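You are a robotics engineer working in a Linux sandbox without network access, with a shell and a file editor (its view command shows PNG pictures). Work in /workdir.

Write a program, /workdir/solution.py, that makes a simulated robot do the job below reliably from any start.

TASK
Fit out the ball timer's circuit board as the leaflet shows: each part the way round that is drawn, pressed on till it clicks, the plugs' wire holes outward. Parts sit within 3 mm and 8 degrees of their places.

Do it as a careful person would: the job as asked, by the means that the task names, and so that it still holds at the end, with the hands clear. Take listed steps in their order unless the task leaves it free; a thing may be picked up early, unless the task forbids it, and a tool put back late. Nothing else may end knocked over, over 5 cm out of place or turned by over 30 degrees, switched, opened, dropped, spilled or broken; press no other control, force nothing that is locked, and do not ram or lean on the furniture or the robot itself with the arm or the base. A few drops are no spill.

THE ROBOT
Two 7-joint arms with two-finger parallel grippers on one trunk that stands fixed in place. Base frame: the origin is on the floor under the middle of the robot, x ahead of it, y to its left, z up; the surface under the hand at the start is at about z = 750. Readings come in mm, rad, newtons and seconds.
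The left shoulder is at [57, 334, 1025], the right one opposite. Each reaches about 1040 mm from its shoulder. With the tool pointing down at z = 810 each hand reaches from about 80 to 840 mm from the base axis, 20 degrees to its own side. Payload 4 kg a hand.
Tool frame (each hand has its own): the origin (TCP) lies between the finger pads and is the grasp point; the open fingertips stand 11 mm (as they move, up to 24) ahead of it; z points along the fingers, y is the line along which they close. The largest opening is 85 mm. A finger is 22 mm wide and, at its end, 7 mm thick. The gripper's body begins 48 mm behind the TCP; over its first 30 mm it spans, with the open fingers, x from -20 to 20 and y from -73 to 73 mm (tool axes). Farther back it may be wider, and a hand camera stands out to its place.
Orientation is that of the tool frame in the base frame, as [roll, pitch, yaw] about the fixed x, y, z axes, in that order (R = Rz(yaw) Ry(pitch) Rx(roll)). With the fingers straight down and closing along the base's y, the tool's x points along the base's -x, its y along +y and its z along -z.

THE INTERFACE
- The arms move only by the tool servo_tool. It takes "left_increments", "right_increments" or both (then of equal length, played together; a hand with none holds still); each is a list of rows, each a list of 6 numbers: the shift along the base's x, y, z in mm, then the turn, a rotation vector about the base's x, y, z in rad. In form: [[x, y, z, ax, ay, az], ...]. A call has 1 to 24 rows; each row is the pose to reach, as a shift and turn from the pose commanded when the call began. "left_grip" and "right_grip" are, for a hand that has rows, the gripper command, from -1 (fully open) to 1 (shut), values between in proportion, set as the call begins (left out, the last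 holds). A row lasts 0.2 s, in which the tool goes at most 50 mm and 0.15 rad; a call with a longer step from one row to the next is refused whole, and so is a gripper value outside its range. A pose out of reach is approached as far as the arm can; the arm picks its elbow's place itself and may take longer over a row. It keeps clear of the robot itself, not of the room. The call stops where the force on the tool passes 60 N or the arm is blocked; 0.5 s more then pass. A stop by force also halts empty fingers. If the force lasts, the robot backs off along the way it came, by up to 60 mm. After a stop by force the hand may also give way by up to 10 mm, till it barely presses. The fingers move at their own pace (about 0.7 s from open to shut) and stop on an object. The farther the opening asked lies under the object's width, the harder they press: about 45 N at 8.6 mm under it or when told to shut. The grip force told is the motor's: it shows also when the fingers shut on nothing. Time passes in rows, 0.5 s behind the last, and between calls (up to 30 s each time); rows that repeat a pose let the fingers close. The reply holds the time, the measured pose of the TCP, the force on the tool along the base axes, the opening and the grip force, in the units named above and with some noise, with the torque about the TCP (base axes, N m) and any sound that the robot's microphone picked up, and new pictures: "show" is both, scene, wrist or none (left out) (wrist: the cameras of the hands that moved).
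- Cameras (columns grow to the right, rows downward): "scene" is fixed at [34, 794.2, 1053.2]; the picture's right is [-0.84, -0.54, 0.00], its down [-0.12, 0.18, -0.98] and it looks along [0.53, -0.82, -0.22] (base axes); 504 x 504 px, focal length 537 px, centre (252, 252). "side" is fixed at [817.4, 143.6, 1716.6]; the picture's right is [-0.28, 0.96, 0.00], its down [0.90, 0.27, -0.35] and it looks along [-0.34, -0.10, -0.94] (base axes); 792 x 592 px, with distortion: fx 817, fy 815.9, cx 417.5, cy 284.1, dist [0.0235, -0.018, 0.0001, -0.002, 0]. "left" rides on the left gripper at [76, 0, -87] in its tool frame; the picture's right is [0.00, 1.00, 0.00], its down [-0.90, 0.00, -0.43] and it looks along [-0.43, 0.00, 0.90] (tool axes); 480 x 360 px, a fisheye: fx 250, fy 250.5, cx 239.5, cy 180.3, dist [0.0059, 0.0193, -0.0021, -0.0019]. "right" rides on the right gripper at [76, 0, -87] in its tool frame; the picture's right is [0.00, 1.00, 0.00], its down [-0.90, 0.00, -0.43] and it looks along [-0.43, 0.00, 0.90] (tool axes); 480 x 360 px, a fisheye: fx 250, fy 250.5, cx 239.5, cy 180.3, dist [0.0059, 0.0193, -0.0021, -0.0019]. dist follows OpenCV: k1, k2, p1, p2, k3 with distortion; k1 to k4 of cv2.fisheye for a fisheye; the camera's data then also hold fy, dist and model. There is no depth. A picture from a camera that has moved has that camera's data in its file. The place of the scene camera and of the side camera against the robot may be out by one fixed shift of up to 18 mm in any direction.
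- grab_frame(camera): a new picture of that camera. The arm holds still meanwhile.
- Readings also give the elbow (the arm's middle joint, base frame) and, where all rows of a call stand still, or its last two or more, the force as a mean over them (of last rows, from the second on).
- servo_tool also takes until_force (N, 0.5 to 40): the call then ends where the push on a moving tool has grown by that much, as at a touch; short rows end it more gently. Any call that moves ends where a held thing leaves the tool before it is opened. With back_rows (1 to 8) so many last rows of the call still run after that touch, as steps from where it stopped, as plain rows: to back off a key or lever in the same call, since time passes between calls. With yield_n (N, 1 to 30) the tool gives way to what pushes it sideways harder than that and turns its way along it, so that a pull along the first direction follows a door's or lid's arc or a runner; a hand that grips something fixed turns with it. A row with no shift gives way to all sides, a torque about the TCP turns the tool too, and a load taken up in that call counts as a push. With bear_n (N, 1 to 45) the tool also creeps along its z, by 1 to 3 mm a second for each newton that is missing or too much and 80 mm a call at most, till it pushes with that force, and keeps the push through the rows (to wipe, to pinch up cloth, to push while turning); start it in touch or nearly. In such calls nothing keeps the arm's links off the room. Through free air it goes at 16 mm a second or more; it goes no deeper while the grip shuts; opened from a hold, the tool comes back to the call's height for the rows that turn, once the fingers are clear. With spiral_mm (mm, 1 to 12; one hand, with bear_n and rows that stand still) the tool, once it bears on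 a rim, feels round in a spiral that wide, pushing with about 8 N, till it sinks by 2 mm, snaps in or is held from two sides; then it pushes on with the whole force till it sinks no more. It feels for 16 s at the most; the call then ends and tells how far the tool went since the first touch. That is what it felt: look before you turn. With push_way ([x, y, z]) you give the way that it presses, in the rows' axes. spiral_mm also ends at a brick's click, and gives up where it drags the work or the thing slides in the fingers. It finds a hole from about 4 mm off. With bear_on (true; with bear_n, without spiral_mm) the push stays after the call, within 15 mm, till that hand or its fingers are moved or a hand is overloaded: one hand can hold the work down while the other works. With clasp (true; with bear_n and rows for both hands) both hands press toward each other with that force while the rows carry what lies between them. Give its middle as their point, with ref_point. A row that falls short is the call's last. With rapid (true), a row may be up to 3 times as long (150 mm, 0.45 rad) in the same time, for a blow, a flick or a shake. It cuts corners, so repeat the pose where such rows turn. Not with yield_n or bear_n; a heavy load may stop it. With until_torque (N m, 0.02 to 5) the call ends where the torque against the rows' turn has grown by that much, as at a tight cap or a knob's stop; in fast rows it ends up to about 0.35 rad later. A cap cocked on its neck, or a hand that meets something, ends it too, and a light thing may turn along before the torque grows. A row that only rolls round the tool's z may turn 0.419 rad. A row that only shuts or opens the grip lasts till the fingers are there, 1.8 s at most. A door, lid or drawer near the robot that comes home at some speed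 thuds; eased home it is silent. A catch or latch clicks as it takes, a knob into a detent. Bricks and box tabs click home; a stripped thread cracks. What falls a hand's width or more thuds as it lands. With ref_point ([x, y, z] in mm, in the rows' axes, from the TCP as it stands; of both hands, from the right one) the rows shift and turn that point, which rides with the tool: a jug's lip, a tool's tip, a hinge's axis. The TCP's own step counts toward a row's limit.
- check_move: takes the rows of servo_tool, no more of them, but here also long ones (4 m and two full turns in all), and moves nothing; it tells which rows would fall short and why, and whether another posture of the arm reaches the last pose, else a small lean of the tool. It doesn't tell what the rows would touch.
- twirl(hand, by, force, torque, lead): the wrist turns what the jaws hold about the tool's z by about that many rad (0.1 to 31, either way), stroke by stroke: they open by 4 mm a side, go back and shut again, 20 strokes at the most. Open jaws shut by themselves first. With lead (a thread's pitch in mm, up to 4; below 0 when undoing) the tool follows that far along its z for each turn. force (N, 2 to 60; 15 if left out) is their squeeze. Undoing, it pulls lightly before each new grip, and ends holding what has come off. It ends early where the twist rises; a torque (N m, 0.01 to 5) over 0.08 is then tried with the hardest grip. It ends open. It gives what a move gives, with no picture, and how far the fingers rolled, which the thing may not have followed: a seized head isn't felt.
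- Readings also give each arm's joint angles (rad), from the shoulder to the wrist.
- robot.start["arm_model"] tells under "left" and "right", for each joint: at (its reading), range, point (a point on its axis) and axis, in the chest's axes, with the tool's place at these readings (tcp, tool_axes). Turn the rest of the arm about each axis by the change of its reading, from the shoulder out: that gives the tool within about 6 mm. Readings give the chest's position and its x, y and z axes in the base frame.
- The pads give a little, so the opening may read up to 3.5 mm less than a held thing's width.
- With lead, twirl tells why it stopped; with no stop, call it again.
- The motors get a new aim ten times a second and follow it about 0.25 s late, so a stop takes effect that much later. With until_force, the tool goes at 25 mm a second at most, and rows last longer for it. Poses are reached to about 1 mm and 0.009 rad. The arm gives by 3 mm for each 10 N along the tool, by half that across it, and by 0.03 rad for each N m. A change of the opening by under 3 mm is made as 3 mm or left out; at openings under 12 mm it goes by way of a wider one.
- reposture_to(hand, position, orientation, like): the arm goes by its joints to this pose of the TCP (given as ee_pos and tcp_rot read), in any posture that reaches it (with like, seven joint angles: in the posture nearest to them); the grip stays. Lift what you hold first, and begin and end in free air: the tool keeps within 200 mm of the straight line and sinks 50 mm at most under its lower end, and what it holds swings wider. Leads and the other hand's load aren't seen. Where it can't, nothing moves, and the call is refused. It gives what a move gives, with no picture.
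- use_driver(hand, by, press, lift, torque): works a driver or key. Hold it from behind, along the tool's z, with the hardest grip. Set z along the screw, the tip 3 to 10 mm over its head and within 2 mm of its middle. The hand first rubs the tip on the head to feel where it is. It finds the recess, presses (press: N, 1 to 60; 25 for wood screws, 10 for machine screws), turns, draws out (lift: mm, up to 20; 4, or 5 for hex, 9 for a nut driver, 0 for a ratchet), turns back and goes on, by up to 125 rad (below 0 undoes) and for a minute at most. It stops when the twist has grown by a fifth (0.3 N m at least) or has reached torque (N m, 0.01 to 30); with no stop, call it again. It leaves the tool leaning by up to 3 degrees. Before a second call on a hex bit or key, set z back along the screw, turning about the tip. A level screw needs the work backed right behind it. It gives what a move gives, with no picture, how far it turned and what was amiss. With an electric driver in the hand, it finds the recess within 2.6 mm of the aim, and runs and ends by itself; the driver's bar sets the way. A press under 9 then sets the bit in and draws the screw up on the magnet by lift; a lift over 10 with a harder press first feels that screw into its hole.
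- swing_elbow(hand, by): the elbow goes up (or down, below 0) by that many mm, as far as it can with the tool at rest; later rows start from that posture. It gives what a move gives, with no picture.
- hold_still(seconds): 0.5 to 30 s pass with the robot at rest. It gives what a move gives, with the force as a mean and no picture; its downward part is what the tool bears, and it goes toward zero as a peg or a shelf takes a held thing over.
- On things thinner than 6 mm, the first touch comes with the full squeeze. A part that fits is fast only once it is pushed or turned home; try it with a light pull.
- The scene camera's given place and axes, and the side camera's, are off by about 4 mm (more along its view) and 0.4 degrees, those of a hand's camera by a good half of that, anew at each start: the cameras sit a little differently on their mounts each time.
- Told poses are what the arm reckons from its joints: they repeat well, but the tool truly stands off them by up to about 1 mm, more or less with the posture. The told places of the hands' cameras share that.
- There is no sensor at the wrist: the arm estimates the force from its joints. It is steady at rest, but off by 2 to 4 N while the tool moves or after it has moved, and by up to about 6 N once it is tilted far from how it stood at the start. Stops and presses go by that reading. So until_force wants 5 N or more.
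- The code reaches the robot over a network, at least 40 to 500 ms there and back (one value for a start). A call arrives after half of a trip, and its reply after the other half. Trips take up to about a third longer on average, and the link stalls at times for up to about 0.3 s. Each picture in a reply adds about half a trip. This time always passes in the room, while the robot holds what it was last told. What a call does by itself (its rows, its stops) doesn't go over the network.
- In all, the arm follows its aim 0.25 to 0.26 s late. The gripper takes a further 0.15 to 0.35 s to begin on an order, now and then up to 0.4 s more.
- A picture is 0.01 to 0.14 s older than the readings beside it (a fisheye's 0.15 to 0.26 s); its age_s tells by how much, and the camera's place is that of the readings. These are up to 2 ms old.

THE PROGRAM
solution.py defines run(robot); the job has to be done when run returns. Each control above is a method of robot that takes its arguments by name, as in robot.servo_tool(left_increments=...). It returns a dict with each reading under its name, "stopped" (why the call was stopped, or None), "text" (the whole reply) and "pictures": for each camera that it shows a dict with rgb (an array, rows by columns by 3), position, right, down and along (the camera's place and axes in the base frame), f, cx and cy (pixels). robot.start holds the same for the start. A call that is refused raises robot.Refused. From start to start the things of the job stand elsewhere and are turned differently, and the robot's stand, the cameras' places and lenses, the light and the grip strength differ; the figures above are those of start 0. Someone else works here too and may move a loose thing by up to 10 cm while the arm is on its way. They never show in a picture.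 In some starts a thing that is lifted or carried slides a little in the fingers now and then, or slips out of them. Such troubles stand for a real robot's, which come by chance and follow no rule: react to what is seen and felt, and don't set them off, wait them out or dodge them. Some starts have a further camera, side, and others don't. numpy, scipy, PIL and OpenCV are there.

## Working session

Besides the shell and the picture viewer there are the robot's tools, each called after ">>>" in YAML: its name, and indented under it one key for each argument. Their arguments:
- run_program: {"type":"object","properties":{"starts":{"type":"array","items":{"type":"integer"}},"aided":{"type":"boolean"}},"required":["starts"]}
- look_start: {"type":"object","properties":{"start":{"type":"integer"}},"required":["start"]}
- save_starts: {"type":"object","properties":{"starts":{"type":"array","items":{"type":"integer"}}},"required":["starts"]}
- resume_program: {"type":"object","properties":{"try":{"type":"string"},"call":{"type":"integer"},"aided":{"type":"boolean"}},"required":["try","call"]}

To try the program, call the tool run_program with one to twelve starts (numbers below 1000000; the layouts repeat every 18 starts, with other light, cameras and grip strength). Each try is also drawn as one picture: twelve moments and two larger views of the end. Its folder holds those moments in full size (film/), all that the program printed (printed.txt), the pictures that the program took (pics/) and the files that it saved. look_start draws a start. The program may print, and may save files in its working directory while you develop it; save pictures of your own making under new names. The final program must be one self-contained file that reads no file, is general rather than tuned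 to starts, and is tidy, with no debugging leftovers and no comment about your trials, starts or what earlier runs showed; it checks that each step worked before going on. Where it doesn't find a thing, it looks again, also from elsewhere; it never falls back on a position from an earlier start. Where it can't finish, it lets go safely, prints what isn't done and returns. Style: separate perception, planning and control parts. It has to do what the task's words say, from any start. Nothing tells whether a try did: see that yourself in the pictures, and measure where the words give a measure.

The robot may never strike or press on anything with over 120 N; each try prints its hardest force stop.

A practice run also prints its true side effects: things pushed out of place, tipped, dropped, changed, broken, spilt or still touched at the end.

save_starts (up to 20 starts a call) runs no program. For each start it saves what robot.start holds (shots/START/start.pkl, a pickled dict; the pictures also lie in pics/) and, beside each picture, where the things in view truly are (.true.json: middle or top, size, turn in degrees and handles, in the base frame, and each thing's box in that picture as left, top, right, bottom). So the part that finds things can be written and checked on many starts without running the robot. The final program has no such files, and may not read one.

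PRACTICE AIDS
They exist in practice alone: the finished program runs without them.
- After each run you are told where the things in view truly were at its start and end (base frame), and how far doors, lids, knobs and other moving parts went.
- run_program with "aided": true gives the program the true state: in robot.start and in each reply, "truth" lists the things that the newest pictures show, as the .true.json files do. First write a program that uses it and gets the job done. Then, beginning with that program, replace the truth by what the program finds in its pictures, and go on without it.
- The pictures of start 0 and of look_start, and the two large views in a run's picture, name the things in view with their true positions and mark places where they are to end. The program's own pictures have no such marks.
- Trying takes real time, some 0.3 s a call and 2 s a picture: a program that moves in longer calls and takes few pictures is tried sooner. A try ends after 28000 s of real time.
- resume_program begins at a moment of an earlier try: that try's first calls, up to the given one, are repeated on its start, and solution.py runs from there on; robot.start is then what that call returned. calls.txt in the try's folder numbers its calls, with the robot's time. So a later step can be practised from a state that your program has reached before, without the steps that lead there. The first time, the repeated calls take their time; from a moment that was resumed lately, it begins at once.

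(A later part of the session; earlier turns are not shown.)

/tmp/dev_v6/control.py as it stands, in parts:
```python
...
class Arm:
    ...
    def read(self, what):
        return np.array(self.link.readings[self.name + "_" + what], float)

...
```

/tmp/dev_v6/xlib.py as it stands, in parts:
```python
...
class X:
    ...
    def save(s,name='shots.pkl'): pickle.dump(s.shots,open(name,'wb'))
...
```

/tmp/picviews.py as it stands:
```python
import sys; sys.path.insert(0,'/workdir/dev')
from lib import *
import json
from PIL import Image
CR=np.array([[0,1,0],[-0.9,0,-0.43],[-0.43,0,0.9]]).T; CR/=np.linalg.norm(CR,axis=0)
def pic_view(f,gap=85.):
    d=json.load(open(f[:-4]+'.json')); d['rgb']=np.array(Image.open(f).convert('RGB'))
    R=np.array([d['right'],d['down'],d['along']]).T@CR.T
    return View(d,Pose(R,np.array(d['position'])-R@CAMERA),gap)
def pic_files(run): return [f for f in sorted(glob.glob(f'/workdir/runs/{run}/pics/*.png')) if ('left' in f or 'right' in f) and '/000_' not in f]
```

View /workdir/runs/036_start1041/film.png

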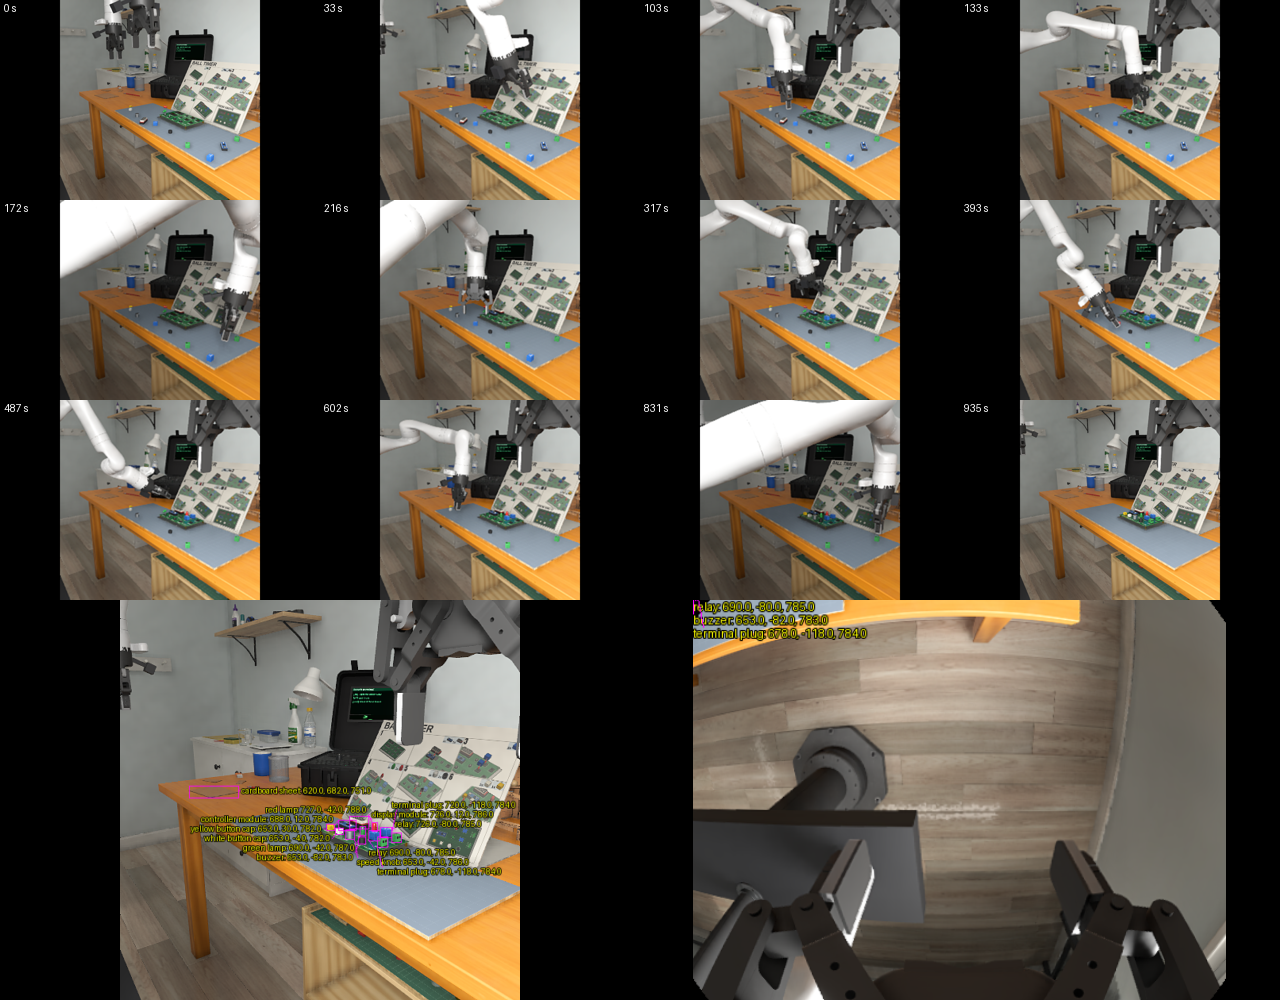

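```bash
cd /workdir; cat > /tmp/sheet9.py <<'E'
exec(open('/tmp/picviews.py').read())
from PIL import Image, ImageDraw
items=[('036_start1041',66,None),('036_start1041',67,None),('036_start1041',68,None),
       ('036_start1039',23,None),('036_start1039',24,None),('036_start1039',26,None),
       ('036_start1034',68,None),('036_start1034',69,None),('036_start1034',72,None)]
S=Image.new('RGB',(3*480,3*360))
for i,(run,k,_) in enumerate(items):
    f=pic_files(run)[k]; im=Image.open(f if f.endswith('png') else f[:-5]+'.png').convert('RGB')
    im=im.crop((120,70,360,250)).resize((480,360),Image.LANCZOS)
    ImageDraw.Draw(im).text((4,4),f'{run[-4:]} #{k}',fill=(255,255,0))
    S.paste(im,((i%3)*480,(i//3)*360))
S.save('/tmp/sheet9.png')
E
python3 /tmp/sheet9.py; sed -n '122,134p' runs/036_start1039/calls.txt | tr '\n' ';'; echo; sed -n '403,424p' runs/036_start1034/calls.txt | tr '\n' ';'; echo;  sed -n '208,222p' runs/036_start1041/calls.txt | tr '\n' ';'
```

```text
122 294.7 s grab_frame;123 296.6 s servo_tool;124 298.9 s servo_tool;125 300.8 s servo_tool;126 302.3 s servo_tool;127 304.0 s servo_tool;128 306.4 s servo_tool;129 308.0 s servo_tool;130 309.7 s servo_tool;131 312.7 s servo_tool;132 313.8 s servo_tool;133 314.0 s grab_frame;134 317.3 s servo_tool;
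403 950.7 s grab_frame;404 952.4 s servo_tool;405 954.7 s servo_tool;406 956.6 s servo_tool;407 958.1 s servo_tool;408 959.8 s servo_tool;409 964.8 s servo_tool;410 967.4 s servo_tool;411 968.5 s servo_tool;412 970.3 s servo_tool;413 973.6 s servo_tool;414 974.7 s servo_tool;415 976.0 s servo_tool;416 977.7 s servo_tool;417 982.7 s servo_tool;418 987.2 s servo_tool;419 988.3 s servo_tool;420 995.2 s reposture_to;421 999.5 s servo_tool;422 1000.6 s servo_tool;423 1000.8 s grab_frame;424 1004.8 s servo_tool;
208 443.7 s grab_frame;209 445.3 s servo_tool;210 446.4 s servo_tool;211 449.0 s servo_tool;212 450.5 s servo_tool;213 452.1 s servo_tool;214 453.6 s servo_tool;215 454.8 s servo_tool;216 456.4 s servo_tool;217 461.2 s servo_tool;218 463.4 s servo_tool;219 468.2 s servo_tool;220 469.7 s servo_tool;221 470.9 s servo_tool;222 470.9 s grab_frame;
```

View /tmp/sheet9.png

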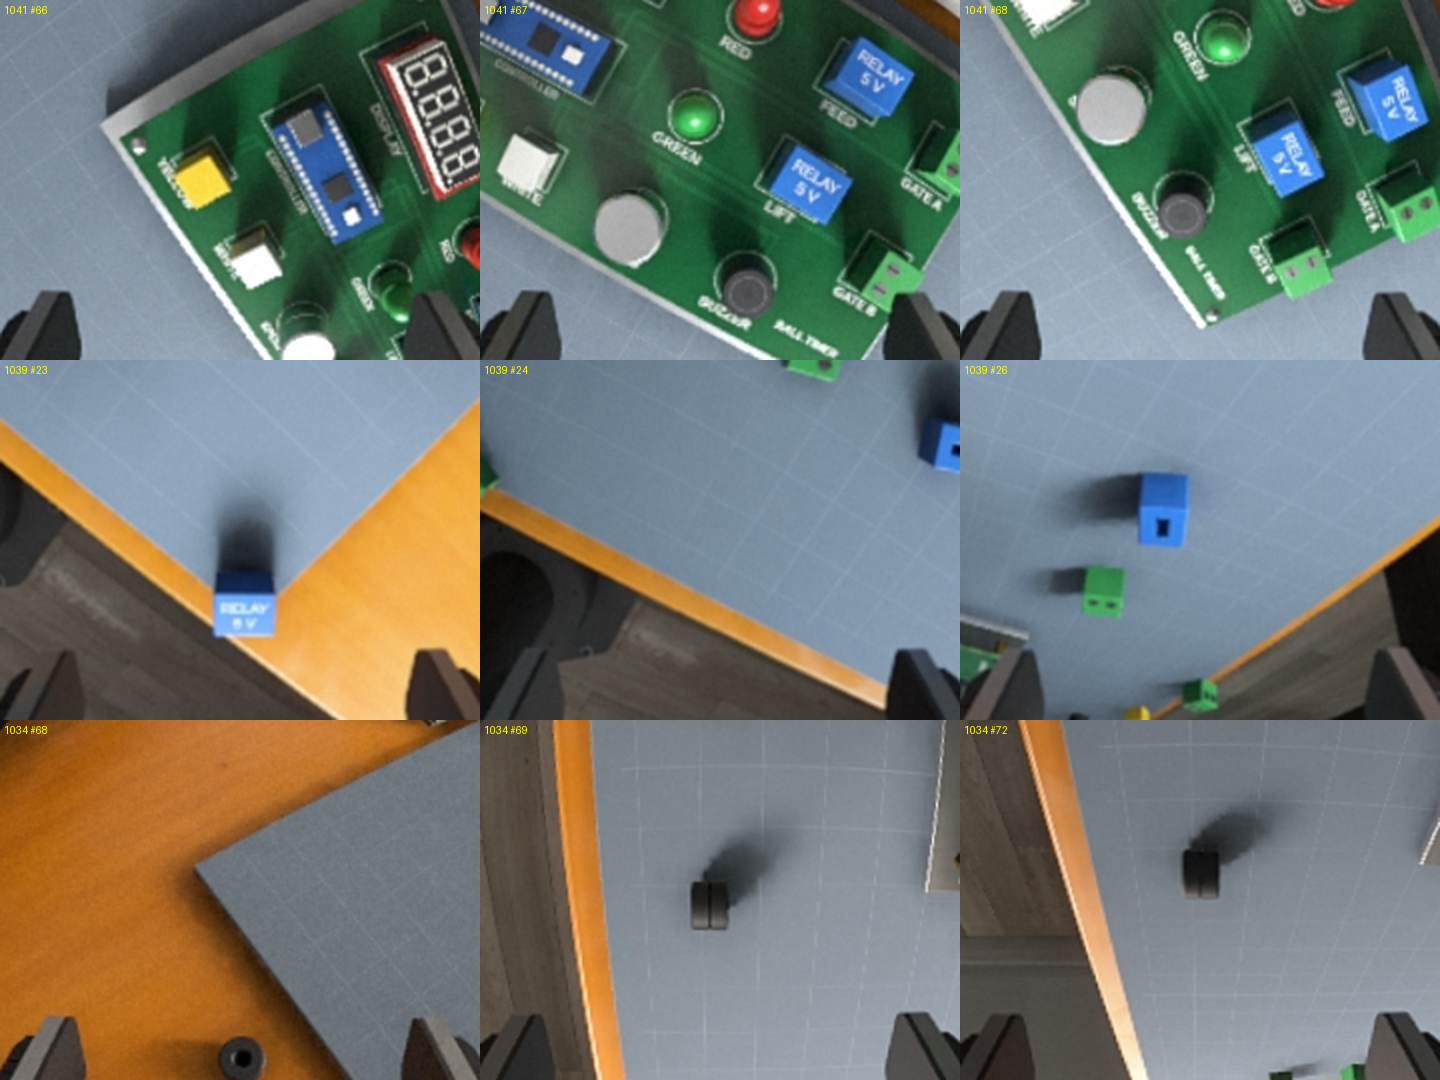

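>>> run_program:
  starts: [1044,1045,1046,1047,1048,1049,1050,1051,1052,1053,1054,1055]

```text
start 1044: the program ran to its end; ended at 1069 s after 488 calls; force stops 0; side effects: none; picture: runs/037_start1044/film.png
truly, at the start (base frame, mm): display module middle [688.0, 306.0, 765.0], turned 96.0 degrees; controller module middle [674.0, -167.0, 764.0], turned -12.0 degrees; relay middle [475.0, 122.0, 765.0], turned 175.0 degrees; relay middle [496.0, -212.0, 765.0], turned 3.0 degrees; red lamp middle [486.0, 75.0, 763.0], turned 31.0 degrees; green lamp middle [532.0, 187.0, 763.0], turned -94.0 degrees; buzzer middle [563.0, 263.0, 763.0], turned 162.0 degrees; speed knob middle [506.0, 17.0, 765.0], turned -92.0 degrees; yellow button cap middle [579.0, 413.0, 755.0], turned 38.0 degrees; white button cap middle [492.0, 219.0, 762.0], turned -159.0 degrees; terminal plug middle [510.0, 101.0, 764.0], turned -83.0 degrees; terminal plug middle [652.0, -254.0, 764.0], turned 42.0 degrees; grey work board middle [590.0, 60.0, 753.0], turned -90.0 degrees; timer circuit board middle [640.0, 60.0, 770.0], turned -90.0 degrees; ball timer leaflet middle [822.0, 30.0, 883.0], turned -90.0 degrees
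truly, at the end (base frame, mm): display module middle [676.0, 112.0, 786.0], turned -90.0 degrees; controller module middle [638.0, 112.0, 784.0], turned -90.0 degrees; relay middle [676.0, 20.0, 785.0], turned -90.0 degrees; relay middle [640.0, 20.0, 785.0], turned -91.0 degrees; red lamp middle [676.0, 58.0, 787.0], turned 45.0 degrees; green lamp middle [640.0, 58.0, 787.0], turned 98.0 degrees; buzzer middle [603.0, 18.0, 783.0], turned 134.0 degrees; speed knob middle [603.0, 58.0, 786.0], turned 178.0 degrees; yellow button cap middle [603.0, 130.0, 782.0], turned -90.0 degrees; white button cap middle [603.0, 96.0, 782.0], turned -180.0 degrees; terminal plug middle [628.0, -18.0, 784.0], turned -91.0 degrees; terminal plug middle [670.0, -18.0, 784.0], turned -90.0 degrees
truly, parts that move: fn key slides from 0 (shut) to 2 (open) mm: -0 at the start, -0 to -0 on the way, -0 at the end; alt key slides from 0 (shut) to 2 (open) mm: -0 at the start, -0 to -0 on the way, -0 at the end; left shift key slides from 0 (shut) to 2 (open) mm: -0 at the start, -0 to -0 on the way, -0 at the end; space key slides from 0 (shut) to 2 (open) mm: -0 at the start, -0 to -0 on the way, -0 at the end; ctrl key slides from 0 (shut) to 2 (open) mm: -0 at the start, -0 to -0 on the way, -0 at the end; carrying handle turns from 0 (shut) to 90 (open) degrees: 0 at the start, 0 to 0 on the way, 0 at the end; F key slides from 0 (shut) to 2 (open) mm: -0 at the start, -0 to -0 on the way, -0 at the end; Y key slides from 0 (shut) to 2 (open) mm: -0 at the start, -0 to -0 on the way, -0 at the end
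All parts are fitted.

start 1045: the program ran to its end; ended at 1023 s after 485 calls; force stops 0; side effects: none; picture: runs/037_start1045/film.png
truly, at the start (base frame, mm): display module middle [634.0, 262.0, 763.0], turned 23.0 degrees; controller module middle [598.0, -319.0, 764.0], turned 15.0 degrees; relay middle [547.0, -368.0, 765.0], turned 96.0 degrees; relay middle [596.0, -195.0, 765.0], turned 30.0 degrees; red lamp middle [646.0, 194.0, 763.0], turned -4.0 degrees; green lamp middle [555.0, -406.0, 763.0], turned 14.0 degrees; buzzer middle [588.0, -123.0, 763.0], turned -124.0 degrees; speed knob middle [547.0, 146.0, 765.0], turned 88.0 degrees; yellow button cap middle [607.0, -245.0, 762.0], turned 52.0 degrees; white button cap middle [605.0, -25.0, 762.0], turned 58.0 degrees; terminal plug middle [624.0, -278.0, 764.0], turned -51.0 degrees; terminal plug middle [746.0, -263.0, 764.0], turned 130.0 degrees; grey work board middle [640.0, -90.0, 753.0], turned -90.0 degrees; timer circuit board middle [690.0, -90.0, 770.0], turned -90.0 degrees
truly, at the end (base frame, mm): display module middle [726.0, -38.0, 786.0], turned -90.0 degrees; controller module middle [688.0, -37.0, 784.0], turned -90.0 degrees; relay middle [690.0, -130.0, 785.0], turned -90.0 degrees; relay middle [726.0, -130.0, 785.0], turned -90.0 degrees; red lamp middle [726.0, -92.0, 787.0], turned -162.0 degrees; green lamp middle [690.0, -92.0, 787.0], turned -74.0 degrees; buzzer middle [653.0, -132.0, 783.0], turned 146.0 degrees; speed knob middle [653.0, -92.0, 786.0], turned -140.0 degrees; yellow button cap middle [653.0, -20.0, 782.0], turned 90.0 degrees; white button cap middle [653.0, -54.0, 782.0], turned -90.0 degrees; terminal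 plug middle [678.0, -168.0, 784.0], turned -91.0 degrees; terminal plug middle [720.0, -168.0, 784.0], turned -90.0 degrees; cardboard sheet middle [620.0, 632.0, 751.0], turned -82.0 degrees
truly, parts that move: ctrl key slides from 0 (shut) to 2 (open) mm: -0 at the start, -0 to -0 on the way, -0 at the end; fn key slides from 0 (shut) to 2 (open) mm: -0 at the start, -0 to -0 on the way, -0 at the end; alt key slides from 0 (shut) to 2 (open) mm: -0 at the start, -0 to -0 on the way, -0 at the end; left shift key slides from 0 (shut) to 2 (open) mm: -0 at the start, -0 to -0 on the way, -0 at the end; carrying handle turns from 0 (shut) to 90 (open) degrees: 0 at the start, 0 to 0 on the way, 0 at the end; caps key slides from 0 (shut) to 2 (open) mm: -0 at the start, -0 to -0 on the way, -0 at the end; X key slides from 0 (shut) to 2 (open) mm: -0 at the start, -0 to -0 on the way, -0 at the end
All parts are fitted.

start 1046: the program ran to its end; ended at 1240 s after 572 calls; force stops 0; side effects: none; picture: runs/037_start1046/film.png
truly, at the start (base frame, mm): display module middle [622.0, 140.0, 765.0], turned -25.0 degrees; controller module middle [572.0, -179.0, 764.0], turned 37.0 degrees; relay middle [731.0, -371.0, 765.0], turned -26.0 degrees; relay middle [539.0, -117.0, 765.0], turned -51.0 degrees; red lamp middle [570.0, -135.0, 763.0], turned -99.0 degrees; green lamp middle [578.0, -251.0, 763.0], turned -34.0 degrees; buzzer middle [727.0, 66.0, 763.0], turned -24.0 degrees; speed knob middle [557.0, 152.0, 765.0], turned 141.0 degrees; yellow button cap middle [640.0, 45.0, 762.0], turned 35.0 degrees; white button cap middle [751.0, 216.0, 756.0], turned 156.0 degrees; terminal plug middle [546.0, -367.0, 764.0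], turned -43.0 degrees; terminal plug middle [656.0, -356.0, 764.0], turned 19.0 degrees; grey work board middle [640.0, -140.0, 753.0], turned -90.0 degrees; timer circuit board middle [690.0, -140.0, 770.0], turned -90.0 degrees
truly, at the end (base frame, mm): display module middle [726.0, -88.0, 786.0], turned -90.0 degrees; controller module middle [688.0, -87.0, 784.0], turned -90.0 degrees; relay middle [726.0, -180.0, 785.0], turned -90.0 degrees; relay middle [690.0, -180.0, 785.0], turned -90.0 degrees; red lamp middle [726.0, -142.0, 787.0], turned -76.0 degrees; green lamp middle [690.0, -142.0, 787.0], turned -113.0 degrees; buzzer middle [653.0, -182.0, 783.0], turned 13.0 degrees; speed knob middle [653.0, -142.0, 786.0], turned -147.0 degrees; yellow button cap middle [653.0, -70.0, 782.0], turned 180.0 degrees; white button cap middle [653.0, -104.0, 783.0], turned -180.0 degrees; terminal plug middle [720.0, -218.0, 784.0], turned -90.0 degrees; terminal plug middle [678.0, -218.0, 784.0], turned -90.0 degrees; cardboard sheet middle [620.0, 582.0, 751.0], turned -82.0 degrees
truly, parts that move: ctrl key slides from 0 (shut) to 2 (open) mm: -0 at the start, -0 to -0 on the way, -0 at the end; fn key slides from 0 (shut) to 2 (open) mm: -0 at the start, -0 to -0 on the way, -0 at the end; left shift key slides from 0 (shut) to 2 (open) mm: -0 at the start, -0 to -0 on the way, -0 at the end; caps key slides from 0 (shut) to 2 (open) mm: -0 at the start, -0 to -0 on the way, -0 at the end; carrying handle turns from 0 (shut) to 90 (open) degrees: 0 at the start, 0 to 0 on the way, 0 at the end; alt key slides from 0 (shut) to 2 (open) mm: -0 at the start, -0 to -0 on the way, -0 at the end; Z key slides from 0 (shut) to 2 (open) mm: -0 at the start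, -0 to -0 on the way, -0 at the end; X key slides from 0 (shut) to 2 (open) mm: -0 at the start, -0 to -0 on the way, -0 at the end
All parts are fitted.

start 1047: the program ran to its end; ended at 1314 s after 541 calls; force stops 0; side effects: none; picture: runs/037_start1047/film.png
truly, at the start (base frame, mm): display module middle [748.0, 374.0, 765.0], turned -70.0 degrees; controller module middle [711.0, -166.0, 764.0], turned 1.0 degrees; relay middle [673.0, 129.0, 765.0], turned -32.0 degrees; relay middle [700.0, -248.0, 765.0], turned -174.0 degrees; red lamp middle [704.0, 307.0, 763.0], turned 7.0 degrees; green lamp middle [659.0, -201.0, 763.0], turned 16.0 degrees; buzzer middle [617.0, 320.0, 763.0], turned 43.0 degrees; speed knob middle [690.0, 396.0, 765.0], turned 158.0 degrees; yellow button cap middle [618.0, 272.0, 762.0], turned 108.0 degrees; white button cap middle [792.0, 288.0, 762.0], turned 139.0 degrees; terminal plug middle [746.0, -294.0, 757.0], turned 145.0 degrees; terminal plug middle [640.0, -24.0, 764.0], turned 124.0 degrees
truly, at the end (base frame, mm): display module middle [826.0, 112.0, 786.0], turned -90.0 degrees; controller module middle [788.0, 112.0, 784.0], turned -91.0 degrees; relay middle [790.0, 20.0, 785.0], turned -90.0 degrees; relay middle [826.0, 20.0, 785.0], turned -90.0 degrees; red lamp middle [826.0, 58.0, 787.0], turned 106.0 degrees; green lamp middle [790.0, 58.0, 787.0], turned -103.0 degrees; buzzer middle [753.0, 18.0, 783.0], turned 132.0 degrees; speed knob middle [753.0, 58.0, 786.0], turned -100.0 degrees; yellow button cap middle [753.0, 130.0, 782.0], turned -180.0 degrees; white button cap middle [753.0, 96.0, 782.0], turned -180.0 degrees; terminal plug middle [778.0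, -18.0, 784.0], turned -90.0 degrees; terminal plug middle [820.0, -18.0, 785.0], turned -90.0 degrees
truly, parts that move: fn key slides from 0 (shut) to 2 (open) mm: -0 at the start, -0 to -0 on the way, -0 at the end; alt key slides from 0 (shut) to 2 (open) mm: -0 at the start, -0 to -0 on the way, -0 at the end; left shift key slides from 0 (shut) to 2 (open) mm: -0 at the start, -0 to -0 on the way, -0 at the end; space key slides from 0 (shut) to 2 (open) mm: -0 at the start, -0 to -0 on the way, -0 at the end; ctrl key slides from 0 (shut) to 2 (open) mm: -0 at the start, -0 to -0 on the way, -0 at the end; carrying handle turns from 0 (shut) to 90 (open) degrees: 0 at the start, 0 to 0 on the way, 0 at the end; Z key slides from 0 (shut) to 2 (open) mm: -0 at the start, -0 to -0 on the way, -0 at the end
All parts are fitted.

start 1048: the program ran to its end; ended at 905 s after 432 calls; force stops 0; side effects: none; picture: runs/037_start1048/film.png
truly, at the start (base frame, mm): display module middle [540.0, 134.0, 765.0], turned 9.0 degrees; controller module middle [523.0, -274.0, 764.0], turned 102.0 degrees; relay middle [661.0, -208.0, 765.0], turned 28.0 degrees; relay middle [551.0, -85.0, 765.0], turned -27.0 degrees; red lamp middle [532.0, 240.0, 763.0], turned 0.0 degrees; green lamp middle [571.0, -299.0, 763.0], turned -31.0 degrees; buzzer middle [647.0, 326.0, 763.0], turned 11.0 degrees; speed knob middle [699.0, 360.0, 758.0], turned 136.0 degrees; yellow button cap middle [752.0, 286.0, 762.0], turned 101.0 degrees; white button cap middle [597.0, 318.0, 762.0], turned 2.0 degrees; terminal plug middle [680.0, -130.0, 764.0], turned -174.0 degrees; terminal plug middle [584.0, -149.0, 764.0], turned 94.0 degrees;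 grey work board middle [640.0, 10.0, 753.0], turned -90.0 degrees; timer circuit board middle [690.0, 10.0, 770.0], turned -90.0 degrees
truly, at the end (base frame, mm): display module middle [726.0, 62.0, 786.0], turned -90.0 degrees; controller module middle [688.0, 62.0, 784.0], turned -90.0 degrees; relay middle [690.0, -30.0, 785.0], turned -91.0 degrees; relay middle [726.0, -30.0, 785.0], turned -90.0 degrees; red lamp middle [726.0, 8.0, 787.0], turned -64.0 degrees; green lamp middle [690.0, 8.0, 787.0], turned 106.0 degrees; buzzer middle [653.0, -32.0, 783.0], turned 119.0 degrees; speed knob middle [653.0, 8.0, 786.0], turned 50.0 degrees; yellow button cap middle [653.0, 80.0, 782.0], turned -90.0 degrees; white button cap middle [653.0, 46.0, 782.0], turned 179.0 degrees; terminal plug middle [720.0, -68.0, 785.0], turned -90.0 degrees; terminal plug middle [678.0, -68.0, 784.0], turned -90.0 degrees
truly, parts that move: ctrl key slides from 0 (shut) to 2 (open) mm: -0 at the start, -0 to -0 on the way, -0 at the end; left shift key slides from 0 (shut) to 2 (open) mm: -0 at the start, -0 to -0 on the way, -0 at the end; carrying handle turns from 0 (shut) to 90 (open) degrees: 0 at the start, 0 to 0 on the way, 0 at the end; fn key slides from 0 (shut) to 2 (open) mm: -0 at the start, -0 to -0 on the way, -0 at the end; alt key slides from 0 (shut) to 2 (open) mm: -0 at the start, -0 to -0 on the way, -0 at the end; 2 key slides from 0 (shut) to 2 (open) mm: -0 at the start, -0 to -0 on the way, -0 at the end; 3 key slides from 0 (shut) to 2 (open) mm: -0 at the start, -0 to -0 on the way, -0 at the end; 4 key slides from 0 (shut) to 2 (open) mm: -0 at the start, -0 to -0 on the way, -0 at the end
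All parts are fitted.

start 1049: the program ran to its end; ended at 981 s after 472 calls; force stops 0; side effects: none; picture: runs/037_start1049/film.png
truly, at the start (base frame, mm): display module middle [605.0, 299.0, 765.0], turned -27.0 degrees; controller module middle [632.0, -182.0, 764.0], turned 83.0 degrees; relay middle [701.0, -142.0, 765.0], turned -75.0 degrees; relay middle [646.0, -1.0, 765.0], turned -1.0 degrees; red lamp middle [713.0, 285.0, 763.0], turned -16.0 degrees; green lamp middle [771.0, -339.0, 756.0], turned -81.0 degrees; buzzer middle [619.0, 54.0, 763.0], turned -153.0 degrees; speed knob middle [640.0, 239.0, 765.0], turned 61.0 degrees; yellow button cap middle [603.0, 137.0, 762.0], turned -94.0 degrees; white button cap middle [664.0, 162.0, 762.0], turned 72.0 degrees; terminal plug middle [569.0, -213.0, 764.0], turned -25.0 degrees; terminal plug middle [599.0, -47.0, 764.0], turned -158.0 degrees; grey work board middle [690.0, 10.0, 753.0], turned -90.0 degrees; timer circuit board middle [740.0, 10.0, 770.0], turned -90.0 degrees; ball timer leaflet middle [922.0, -20.0, 883.0], turned -90.0 degrees
truly, at the end (base frame, mm): display module middle [776.0, 62.0, 786.0], turned -90.0 degrees; controller module middle [738.0, 62.0, 784.0], turned -90.0 degrees; relay middle [740.0, -30.0, 785.0], turned -90.0 degrees; relay middle [776.0, -30.0, 785.0], turned -90.0 degrees; red lamp middle [776.0, 8.0, 787.0], turned -96.0 degrees; green lamp middle [740.0, 8.0, 787.0], turned 161.0 degrees; buzzer middle [703.0, -32.0, 783.0], turned -19.0 degrees; speed knob middle [703.0, 8.0, 786.0], turned 168.0 degrees; yellow button cap middle [703.0, 80.0, 782.0], turned 90.0 degrees; white button cap middle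 [703.0, 46.0, 782.0], turned 1.0 degrees; terminal plug middle [728.0, -68.0, 784.0], turned -90.0 degrees; terminal plug middle [770.0, -68.0, 784.0], turned -90.0 degrees
truly, parts that move: ctrl key slides from 0 (shut) to 2 (open) mm: -0 at the start, -0 to -0 on the way, -0 at the end; fn key slides from 0 (shut) to 2 (open) mm: -0 at the start, -0 to -0 on the way, -0 at the end; alt key slides from 0 (shut) to 2 (open) mm: -0 at the start, -0 to -0 on the way, -0 at the end; left shift key slides from 0 (shut) to 2 (open) mm: -0 at the start, -0 to -0 on the way, -0 at the end; carrying handle turns from 0 (shut) to 90 (open) degrees: 0 at the start, 0 to 0 on the way, 0 at the end; caps key slides from 0 (shut) to 2 (open) mm: -0 at the start, -0 to -0 on the way, -0 at the end; X key slides from 0 (shut) to 2 (open) mm: -0 at the start, -0 to -0 on the way, -0 at the end; C key slides from 0 (shut) to 2 (open) mm: -0 at the start, -0 to -0 on the way, -0 at the end
All parts are fitted.

start 1050: the program ran to its end; ended at 983 s after 450 calls; force stops 0; side effects: none; picture: runs/037_start1050/film.png
truly, at the start (base frame, mm): display module middle [520.0, 333.0, 765.0], turned -121.0 degrees; controller module middle [550.0, -277.0, 764.0], turned 114.0 degrees; relay middle [630.0, -193.0, 765.0], turned 122.0 degrees; relay middle [552.0, -6.0, 765.0], turned -70.0 degrees; red lamp middle [502.0, 380.0, 763.0], turned 32.0 degrees; green lamp middle [599.0, -295.0, 760.0], turned -99.0 degrees; buzzer middle [611.0, 189.0, 763.0], turned 86.0 degrees; speed knob middle [571.0, 337.0, 765.0], turned -97.0 degrees; yellow button cap middle [619.0, 250.0, 762.0], turned -69.0 degrees; white button cap middle [470.0,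 23.0, 762.0], turned -24.0 degrees; terminal plug middle [485.0, -100.0, 764.0], turned 124.0 degrees; terminal plug middle [555.0, 32.0, 764.0], turned 9.0 degrees; grey work board middle [590.0, 60.0, 753.0], turned -90.0 degrees; timer circuit board middle [640.0, 60.0, 770.0], turned -90.0 degrees
truly, at the end (base frame, mm): display module middle [676.0, 112.0, 786.0], turned -90.0 degrees; controller module middle [638.0, 112.0, 785.0], turned -90.0 degrees; relay middle [640.0, 20.0, 785.0], turned -90.0 degrees; relay middle [676.0, 20.0, 785.0], turned -90.0 degrees; red lamp middle [676.0, 58.0, 787.0], turned 15.0 degrees; green lamp middle [640.0, 58.0, 787.0], turned -120.0 degrees; buzzer middle [603.0, 18.0, 783.0], turned 36.0 degrees; speed knob middle [603.0, 58.0, 786.0], turned 76.0 degrees; yellow button cap middle [603.0, 130.0, 782.0], turned -89.0 degrees; white button cap middle [603.0, 96.0, 782.0], turned -90.0 degrees; terminal plug middle [628.0, -18.0, 784.0], turned -90.0 degrees; terminal plug middle [670.0, -18.0, 784.0], turned -90.0 degrees
truly, parts that move: fn key slides from 0 (shut) to 2 (open) mm: -0 at the start, -0 to -0 on the way, -0 at the end; alt key slides from 0 (shut) to 2 (open) mm: -0 at the start, -0 to -0 on the way, -0 at the end; left shift key slides from 0 (shut) to 2 (open) mm: -0 at the start, -0 to -0 on the way, -0 at the end; space key slides from 0 (shut) to 2 (open) mm: -0 at the start, -0 to -0 on the way, -0 at the end; ctrl key slides from 0 (shut) to 2 (open) mm: -0 at the start, -0 to -0 on the way, -0 at the end; carrying handle turns from 0 (shut) to 90 (open) degrees: 0 at the start, 0 to 0 on the way, 0 at the end; caps key slides from 0 (shut) to 2 (open) mm: -0 at the start, -0 to -0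 on the way, -0 at the end; Y key slides from 0 (shut) to 2 (open) mm: -0 at the start, -0 to -0 on the way, -0 at the end
All parts are fitted.

start 1051: the program ran to its end; ended at 1021 s after 497 calls; force stops 0; side effects: none; picture: runs/037_start1051/film.png
truly, at the start (base frame, mm): display module middle [560.0, 279.0, 765.0], turned -84.0 degrees; controller module middle [619.0, -282.0, 764.0], turned 116.0 degrees; relay middle [479.0, -191.0, 765.0], turned 6.0 degrees; relay middle [520.0, -302.0, 765.0], turned -94.0 degrees; red lamp middle [704.0, 173.0, 763.0], turned 5.0 degrees; green lamp middle [540.0, -394.0, 756.0], turned -6.0 degrees; buzzer middle [601.0, -178.0, 763.0], turned -5.0 degrees; speed knob middle [668.0, 222.0, 765.0], turned -14.0 degrees; yellow button cap middle [546.0, 62.0, 762.0], turned 78.0 degrees; white button cap middle [623.0, 315.0, 755.0], turned -114.0 degrees; terminal plug middle [671.0, -334.0, 764.0], turned 158.0 degrees; terminal plug middle [670.0, -300.0, 764.0], turned 72.0 degrees; grey work board middle [590.0, -40.0, 753.0], turned -90.0 degrees; timer circuit board middle [640.0, -40.0, 770.0], turned -90.0 degrees; ball timer leaflet middle [822.0, -70.0, 883.0], turned -90.0 degrees; ctrl key middle [815.0, 440.0, 854.0], slid to -0.0 (shut 0.0, open 2.0)
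truly, at the end (base frame, mm): display module middle [676.0, 12.0, 786.0], turned -90.0 degrees; controller module middle [638.0, 12.0, 784.0], turned -90.0 degrees; relay middle [640.0, -80.0, 785.0], turned -90.0 degrees; relay middle [676.0, -80.0, 785.0], turned -90.0 degrees; red lamp middle [676.0, -42.0, 787.0], turned 133.0 degrees; green lamp middle [640.0, -42.0, 787.0], turned 12.0 degrees; buzzer middle [603.0, -82.0, 783.0], turned 112.0 degrees; speed knob middle [603.0, -42.0, 786.0], turned -32.0 degrees; yellow button cap middle [603.0, 30.0, 782.0], turned 180.0 degrees; white button cap middle [603.0, -4.0, 782.0], turned -90.0 degrees; terminal plug middle [670.0, -118.0, 784.0], turned -90.0 degrees; terminal plug middle [628.0, -118.0, 784.0], turned -90.0 degrees; cardboard sheet middle [570.0, 682.0, 751.0], turned -82.0 degrees
truly, parts that move: ctrl key slides from 0 (shut) to 2 (open) mm: -0 at the start, -0 to -0 on the way, -0 at the end; carrying handle turns from 0 (shut) to 90 (open) degrees: 0 at the start, 0 to 0 on the way, 0 at the end; tab key slides from 0 (shut) to 2 (open) mm: -0 at the start, -0 to -0 on the way, -0 at the end; fn key slides from 0 (shut) to 2 (open) mm: -0 at the start, -0 to -0 on the way, -0 at the end; alt key slides from 0 (shut) to 2 (open) mm: -0 at the start, -0 to -0 on the way, -0 at the end; left shift key slides from 0 (shut) to 2 (open) mm: -0 at the start, -0 to -0 on the way, -0 at the end; right bracket key slides from 0 (shut) to 2 (open) mm: -0 at the start, -0 to -0 on the way, -0 at the end; N key slides from 0 (shut) to 2 (open) mm: -0 at the start, -0 to -0 on the way, -0 at the end
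All parts are fitted.

start 1052: the program ran to its end; ended at 1466 s after 668 calls; force stops 0; side effects: none; picture: runs/037_start1052/film.png
truly, at the start (base frame, mm): display module middle [735.0, 78.0, 765.0], turned 55.0 degrees; controller module middle [640.0, -400.0, 764.0], turned 101.0 degrees; relay middle [672.0, -165.0, 765.0], turned -101.0 degrees; relay middle [696.0, -98.0, 765.0], turned -30.0 degrees; red lamp middle [732.0, 283.0, 756.0], turned -17.0 degrees; green lamp middle [684.0, -247.0, 763.0], turned 6.0 degrees; buzzer middle [788.0, 277.0, 756.0], turned 63.0 degrees; speed knob middle [650.0, 32.0, 765.0], turned -100.0 degrees; yellow button cap middle [654.0, -121.0, 762.0], turned 28.0 degrees; white button cap middle [678.0, 223.0, 762.0], turned -154.0 degrees; terminal plug middle [709.0, -410.0, 764.0], turned 96.0 degrees; terminal plug middle [762.0, -401.0, 764.0], turned -109.0 degrees; grey work board middle [740.0, -90.0, 753.0], turned -90.0 degrees
truly, at the end (base frame, mm): display module middle [826.0, -38.0, 786.0], turned -90.0 degrees; controller module middle [788.0, -37.0, 784.0], turned -90.0 degrees; relay middle [790.0, -130.0, 785.0], turned -90.0 degrees; relay middle [826.0, -130.0, 785.0], turned -89.0 degrees; red lamp middle [826.0, -92.0, 787.0], turned 152.0 degrees; green lamp middle [790.0, -92.0, 787.0], turned 167.0 degrees; buzzer middle [753.0, -132.0, 783.0], turned -11.0 degrees; speed knob middle [753.0, -92.0, 786.0], turned -11.0 degrees; yellow button cap middle [753.0, -20.0, 782.0], turned -90.0 degrees; white button cap middle [753.0, -54.0, 782.0], turned -90.0 degrees; terminal plug middle [820.0, -168.0, 784.0], turned -90.0 degrees; terminal plug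 middle [778.0, -168.0, 784.0], turned -90.0 degrees
truly, parts that move: ctrl key slides from 0 (shut) to 2 (open) mm: -0 at the start, -0 to -0 on the way, -0 at the end; fn key slides from 0 (shut) to 2 (open) mm: -0 at the start, -0 to -0 on the way, -0 at the end; alt key slides from 0 (shut) to 2 (open) mm: -0 at the start, -0 to -0 on the way, -0 at the end; left shift key slides from 0 (shut) to 2 (open) mm: -0 at the start, -0 to -0 on the way, -0 at the end; carrying handle turns from 0 (shut) to 90 (open) degrees: 0 at the start, 0 to 0 on the way, 0 at the end
All parts are fitted.

start 1053: the program ran to its end; ended at 1145 s after 502 calls; force stops 0; side effects: none; picture: runs/037_start1053/film.png
truly, at the start (base frame, mm): display module middle [603.0, 152.0, 765.0], turned -14.0 degrees; controller module middle [623.0, 72.0, 764.0], turned 139.0 degrees; relay middle [633.0, -165.0, 765.0], turned 88.0 degrees; relay middle [748.0, -276.0, 765.0], turned 42.0 degrees; red lamp middle [644.0, 9.0, 763.0], turned -50.0 degrees; green lamp middle [633.0, -111.0, 763.0], turned -61.0 degrees; buzzer middle [739.0, 221.0, 763.0], turned -30.0 degrees; speed knob middle [632.0, 246.0, 765.0], turned 3.0 degrees; yellow button cap middle [660.0, 282.0, 762.0], turned -109.0 degrees; white button cap middle [744.0, 133.0, 762.0], turned 28.0 degrees; terminal plug middle [783.0, -227.0, 764.0], turned -154.0 degrees; terminal plug middle [603.0, -12.0, 764.0], turned -179.0 degrees
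truly, at the end (base frame, mm): display module middle [776.0, 62.0, 786.0], turned -90.0 degrees; controller module middle [738.0, 62.0, 784.0], turned -90.0 degrees; relay middle [740.0, -30.0, 785.0], turned -90.0 degrees; relay middle [776.0, -30.0, 785.0], turned -90.0 degrees; red lamp middle [776.0, 8.0, 787.0], turned -138.0 degrees; green lamp middle [740.0, 8.0, 787.0], turned 135.0 degrees; buzzer middle [703.0, -32.0, 783.0], turned 33.0 degrees; speed knob middle [703.0, 8.0, 786.0], turned 107.0 degrees; yellow button cap middle [703.0, 80.0, 782.0], turned 90.0 degrees; white button cap middle [703.0, 46.0, 782.0], turned 89.0 degrees; terminal plug middle [770.0, -68.0, 784.0], turned -89.0 degrees; terminal plug middle [728.0, -68.0, 784.0], turned -90.0 degrees
truly, parts that move: fn key slides from 0 (shut) to 2 (open) mm: -0 at the start, -0 to -0 on the way, -0 at the end; left shift key slides from 0 (shut) to 2 (open) mm: -0 at the start, -0 to -0 on the way, -0 at the end; space key slides from 0 (shut) to 2 (open) mm: -0 at the start, -0 to -0 on the way, -0 at the end; C key slides from 0 (shut) to 2 (open) mm: -0 at the start, -0 to -0 on the way, -0 at the end; ctrl key slides from 0 (shut) to 2 (open) mm: -0 at the start, -0 to -0 on the way, -0 at the end; alt key slides from 0 (shut) to 2 (open) mm: -0 at the start, -0 to -0 on the way, -0 at the end; carrying handle turns from 0 (shut) to 90 (open) degrees: 0 at the start, 0 to 0 on the way, 0 at the end
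All parts are fitted.

start 1054: the program ran to its end; ended at 996 s after 449 calls; force stops 0; side effects: none; picture: runs/037_start1054/film.png
truly, at the start (base frame, mm): display module middle [639.0, 297.0, 765.0], turned -17.0 degrees; controller module middle [577.0, 22.0, 764.0], turned 36.0 degrees; relay middle [734.0, -150.0, 765.0], turned -91.0 degrees; relay middle [587.0, -203.0, 765.0], turned 100.0 degrees; red lamp middle [626.0, 262.0, 763.0], turned 34.0 degrees; green lamp middle [637.0, 73.0, 763.0], turned -101.0 degrees; buzzer middle [598.0, 112.0, 763.0], turned 120.0 degrees; speed knob middle [609.0, 219.0, 765.0], turned -19.0 degrees; yellow button cap middle [786.0, 144.0, 762.0], turned 155.0 degrees; white button cap middle [715.0, 301.0, 762.0], turned -69.0 degrees; terminal plug middle [733.0, -311.0, 764.0], turned 55.0 degrees; terminal plug middle [566.0, -139.0, 764.0], turned 146.0 degrees; grey work board middle [690.0, 10.0, 753.0], turned -90.0 degrees; timer circuit board middle [740.0, 10.0, 770.0], turned -90.0 degrees
truly, at the end (base frame, mm): display module middle [776.0, 62.0, 786.0], turned -91.0 degrees; controller module middle [738.0, 62.0, 784.0], turned -90.0 degrees; relay middle [776.0, -30.0, 785.0], turned -90.0 degrees; relay middle [740.0, -30.0, 785.0], turned -90.0 degrees; red lamp middle [776.0, 8.0, 787.0], turned -169.0 degrees; green lamp middle [740.0, 8.0, 787.0], turned -144.0 degrees; buzzer middle [703.0, -32.0, 783.0], turned -96.0 degrees; speed knob middle [703.0, 8.0, 786.0], turned 112.0 degrees; yellow button cap middle [703.0, 80.0, 782.0], turned 90.0 degrees; white button cap middle [703.0, 46.0, 782.0], turned 90.0 degrees; terminal plug middle [770.0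, -68.0, 784.0], turned -90.0 degrees; terminal plug middle [728.0, -68.0, 785.0], turned -90.0 degrees
truly, parts that move: ctrl key slides from 0 (shut) to 2 (open) mm: -0 at the start, -0 to -0 on the way, -0 at the end; fn key slides from 0 (shut) to 2 (open) mm: -0 at the start, -0 to -0 on the way, -0 at the end; alt key slides from 0 (shut) to 2 (open) mm: -0 at the start, -0 to -0 on the way, -0 at the end; left shift key slides from 0 (shut) to 2 (open) mm: -0 at the start, -0 to -0 on the way, -0 at the end; carrying handle turns from 0 (shut) to 90 (open) degrees: 0 at the start, 0 to 0 on the way, 0 at the end
All parts are fitted.

start 1055: the program ran to its end; ended at 1319 s after 563 calls; force stops 0; side effects: none; picture: runs/037_start1055/film.png
truly, at the start (base frame, mm): display module middle [726.0, 312.0, 765.0], turned 116.0 degrees; controller module middle [715.0, -203.0, 764.0], turned 34.0 degrees; relay middle [723.0, -309.0, 765.0], turned 179.0 degrees; relay middle [650.0, -161.0, 765.0], turned -34.0 degrees; red lamp middle [638.0, 73.0, 763.0], turned 64.0 degrees; green lamp middle [619.0, -245.0, 763.0], turned 16.0 degrees; buzzer middle [711.0, 240.0, 763.0], turned 15.0 degrees; speed knob middle [673.0, 249.0, 765.0], turned -132.0 degrees; yellow button cap middle [638.0, 180.0, 762.0], turned 45.0 degrees; white button cap middle [633.0, 316.0, 762.0], turned 21.0 degrees; terminal plug middle [666.0, -306.0, 764.0], turned -17.0 degrees; terminal plug middle [656.0, -207.0, 764.0], turned -136.0 degrees; grey work board middle [740.0, 10.0, 753.0], turned -90.0 degrees; timer circuit board middle [790.0, 10.0, 770.0], turned -90.0 degrees
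truly, at the end (base frame, mm): display module middle [826.0, 62.0, 786.0], turned -90.0 degrees; controller module middle [788.0, 62.0, 785.0], turned -90.0 degrees; relay middle [790.0, -30.0, 785.0], turned -89.0 degrees; relay middle [826.0, -30.0, 785.0], turned -90.0 degrees; red lamp middle [826.0, 8.0, 787.0], turned 98.0 degrees; green lamp middle [790.0, 8.0, 787.0], turned -130.0 degrees; buzzer middle [753.0, -32.0, 783.0], turned 72.0 degrees; speed knob middle [753.0, 8.0, 786.0], turned 153.0 degrees; yellow button cap middle [753.0, 80.0, 782.0], turned 180.0 degrees; white button cap middle [753.0, 46.0, 782.0], turned 179.0 degrees; terminal plug middle [778.0, -68.0, 784.0], turned -90.0 degrees; terminal plug middle [820.0, -68.0, 784.0], turned -90.0 degrees
truly, parts that move: space key slides from 0 (shut) to 2 (open) mm: -0 at the start, -0 to -0 on the way, -0 at the end; carrying handle turns from 0 (shut) to 90 (open) degrees: 0 at the start, 0 to 0 on the way, 0 at the end; ctrl key slides from 0 (shut) to 2 (open) mm: -0 at the start, -0 to -0 on the way, -0 at the end; fn key slides from 0 (shut) to 2 (open) mm: -0 at the start, -0 to -0 on the way, -0 at the end; alt key slides from 0 (shut) to 2 (open) mm: -0 at the start, -0 to -0 on the way, -0 at the end; left shift key slides from 0 (shut) to 2 (open) mm: -0 at the start, -0 to -0 on the way, -0 at the end
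All parts are fitted.
```

```bash
cd /workdir; cat /tmp/picviews.py; ls runs/037_start1052/pics | head -5; f=$(ls runs/037_start1052/pics/*.json | sed -n 20p); cat $f | head -c 900
```

```text
import sys; sys.path.insert(0,'/workdir/dev')
from lib import *
import json
from PIL import Image
CR=np.array([[0,1,0],[-0.9,0,-0.43],[-0.43,0,0.9]]).T; CR/=np.linalg.norm(CR,axis=0)
def pic_view(f,gap=85.):
    d=json.load(open(f[:-4]+'.json')); d['rgb']=np.array(Image.open(f).convert('RGB'))
    R=np.array([d['right'],d['down'],d['along']]).T@CR.T
    return View(d,Pose(R,np.array(d['position'])-R@CAMERA),gap)
def pic_files(run): return [f for f in sorted(glob.glob(f'/workdir/runs/{run}/pics/*.png')) if ('left' in f or 'right' in f) and '/000_' not in f]
000_left.json
000_left.png
000_right.json
000_right.png
000_scene.json
{"position": [642.9, -336.7, 917.1], "right": [-0.8663, -0.4995, 0.0033], "down": [-0.4982, 0.8637, -0.0762], "along": [0.0352, -0.0676, -0.9971], "f": 250.0, "cx": 239.5, "cy": 180.3, "fy": 250.5, "dist": [0.0059, 0.0193, -0.0021, -0.0019], "model": "fisheye", "age_s": 0.211}
```

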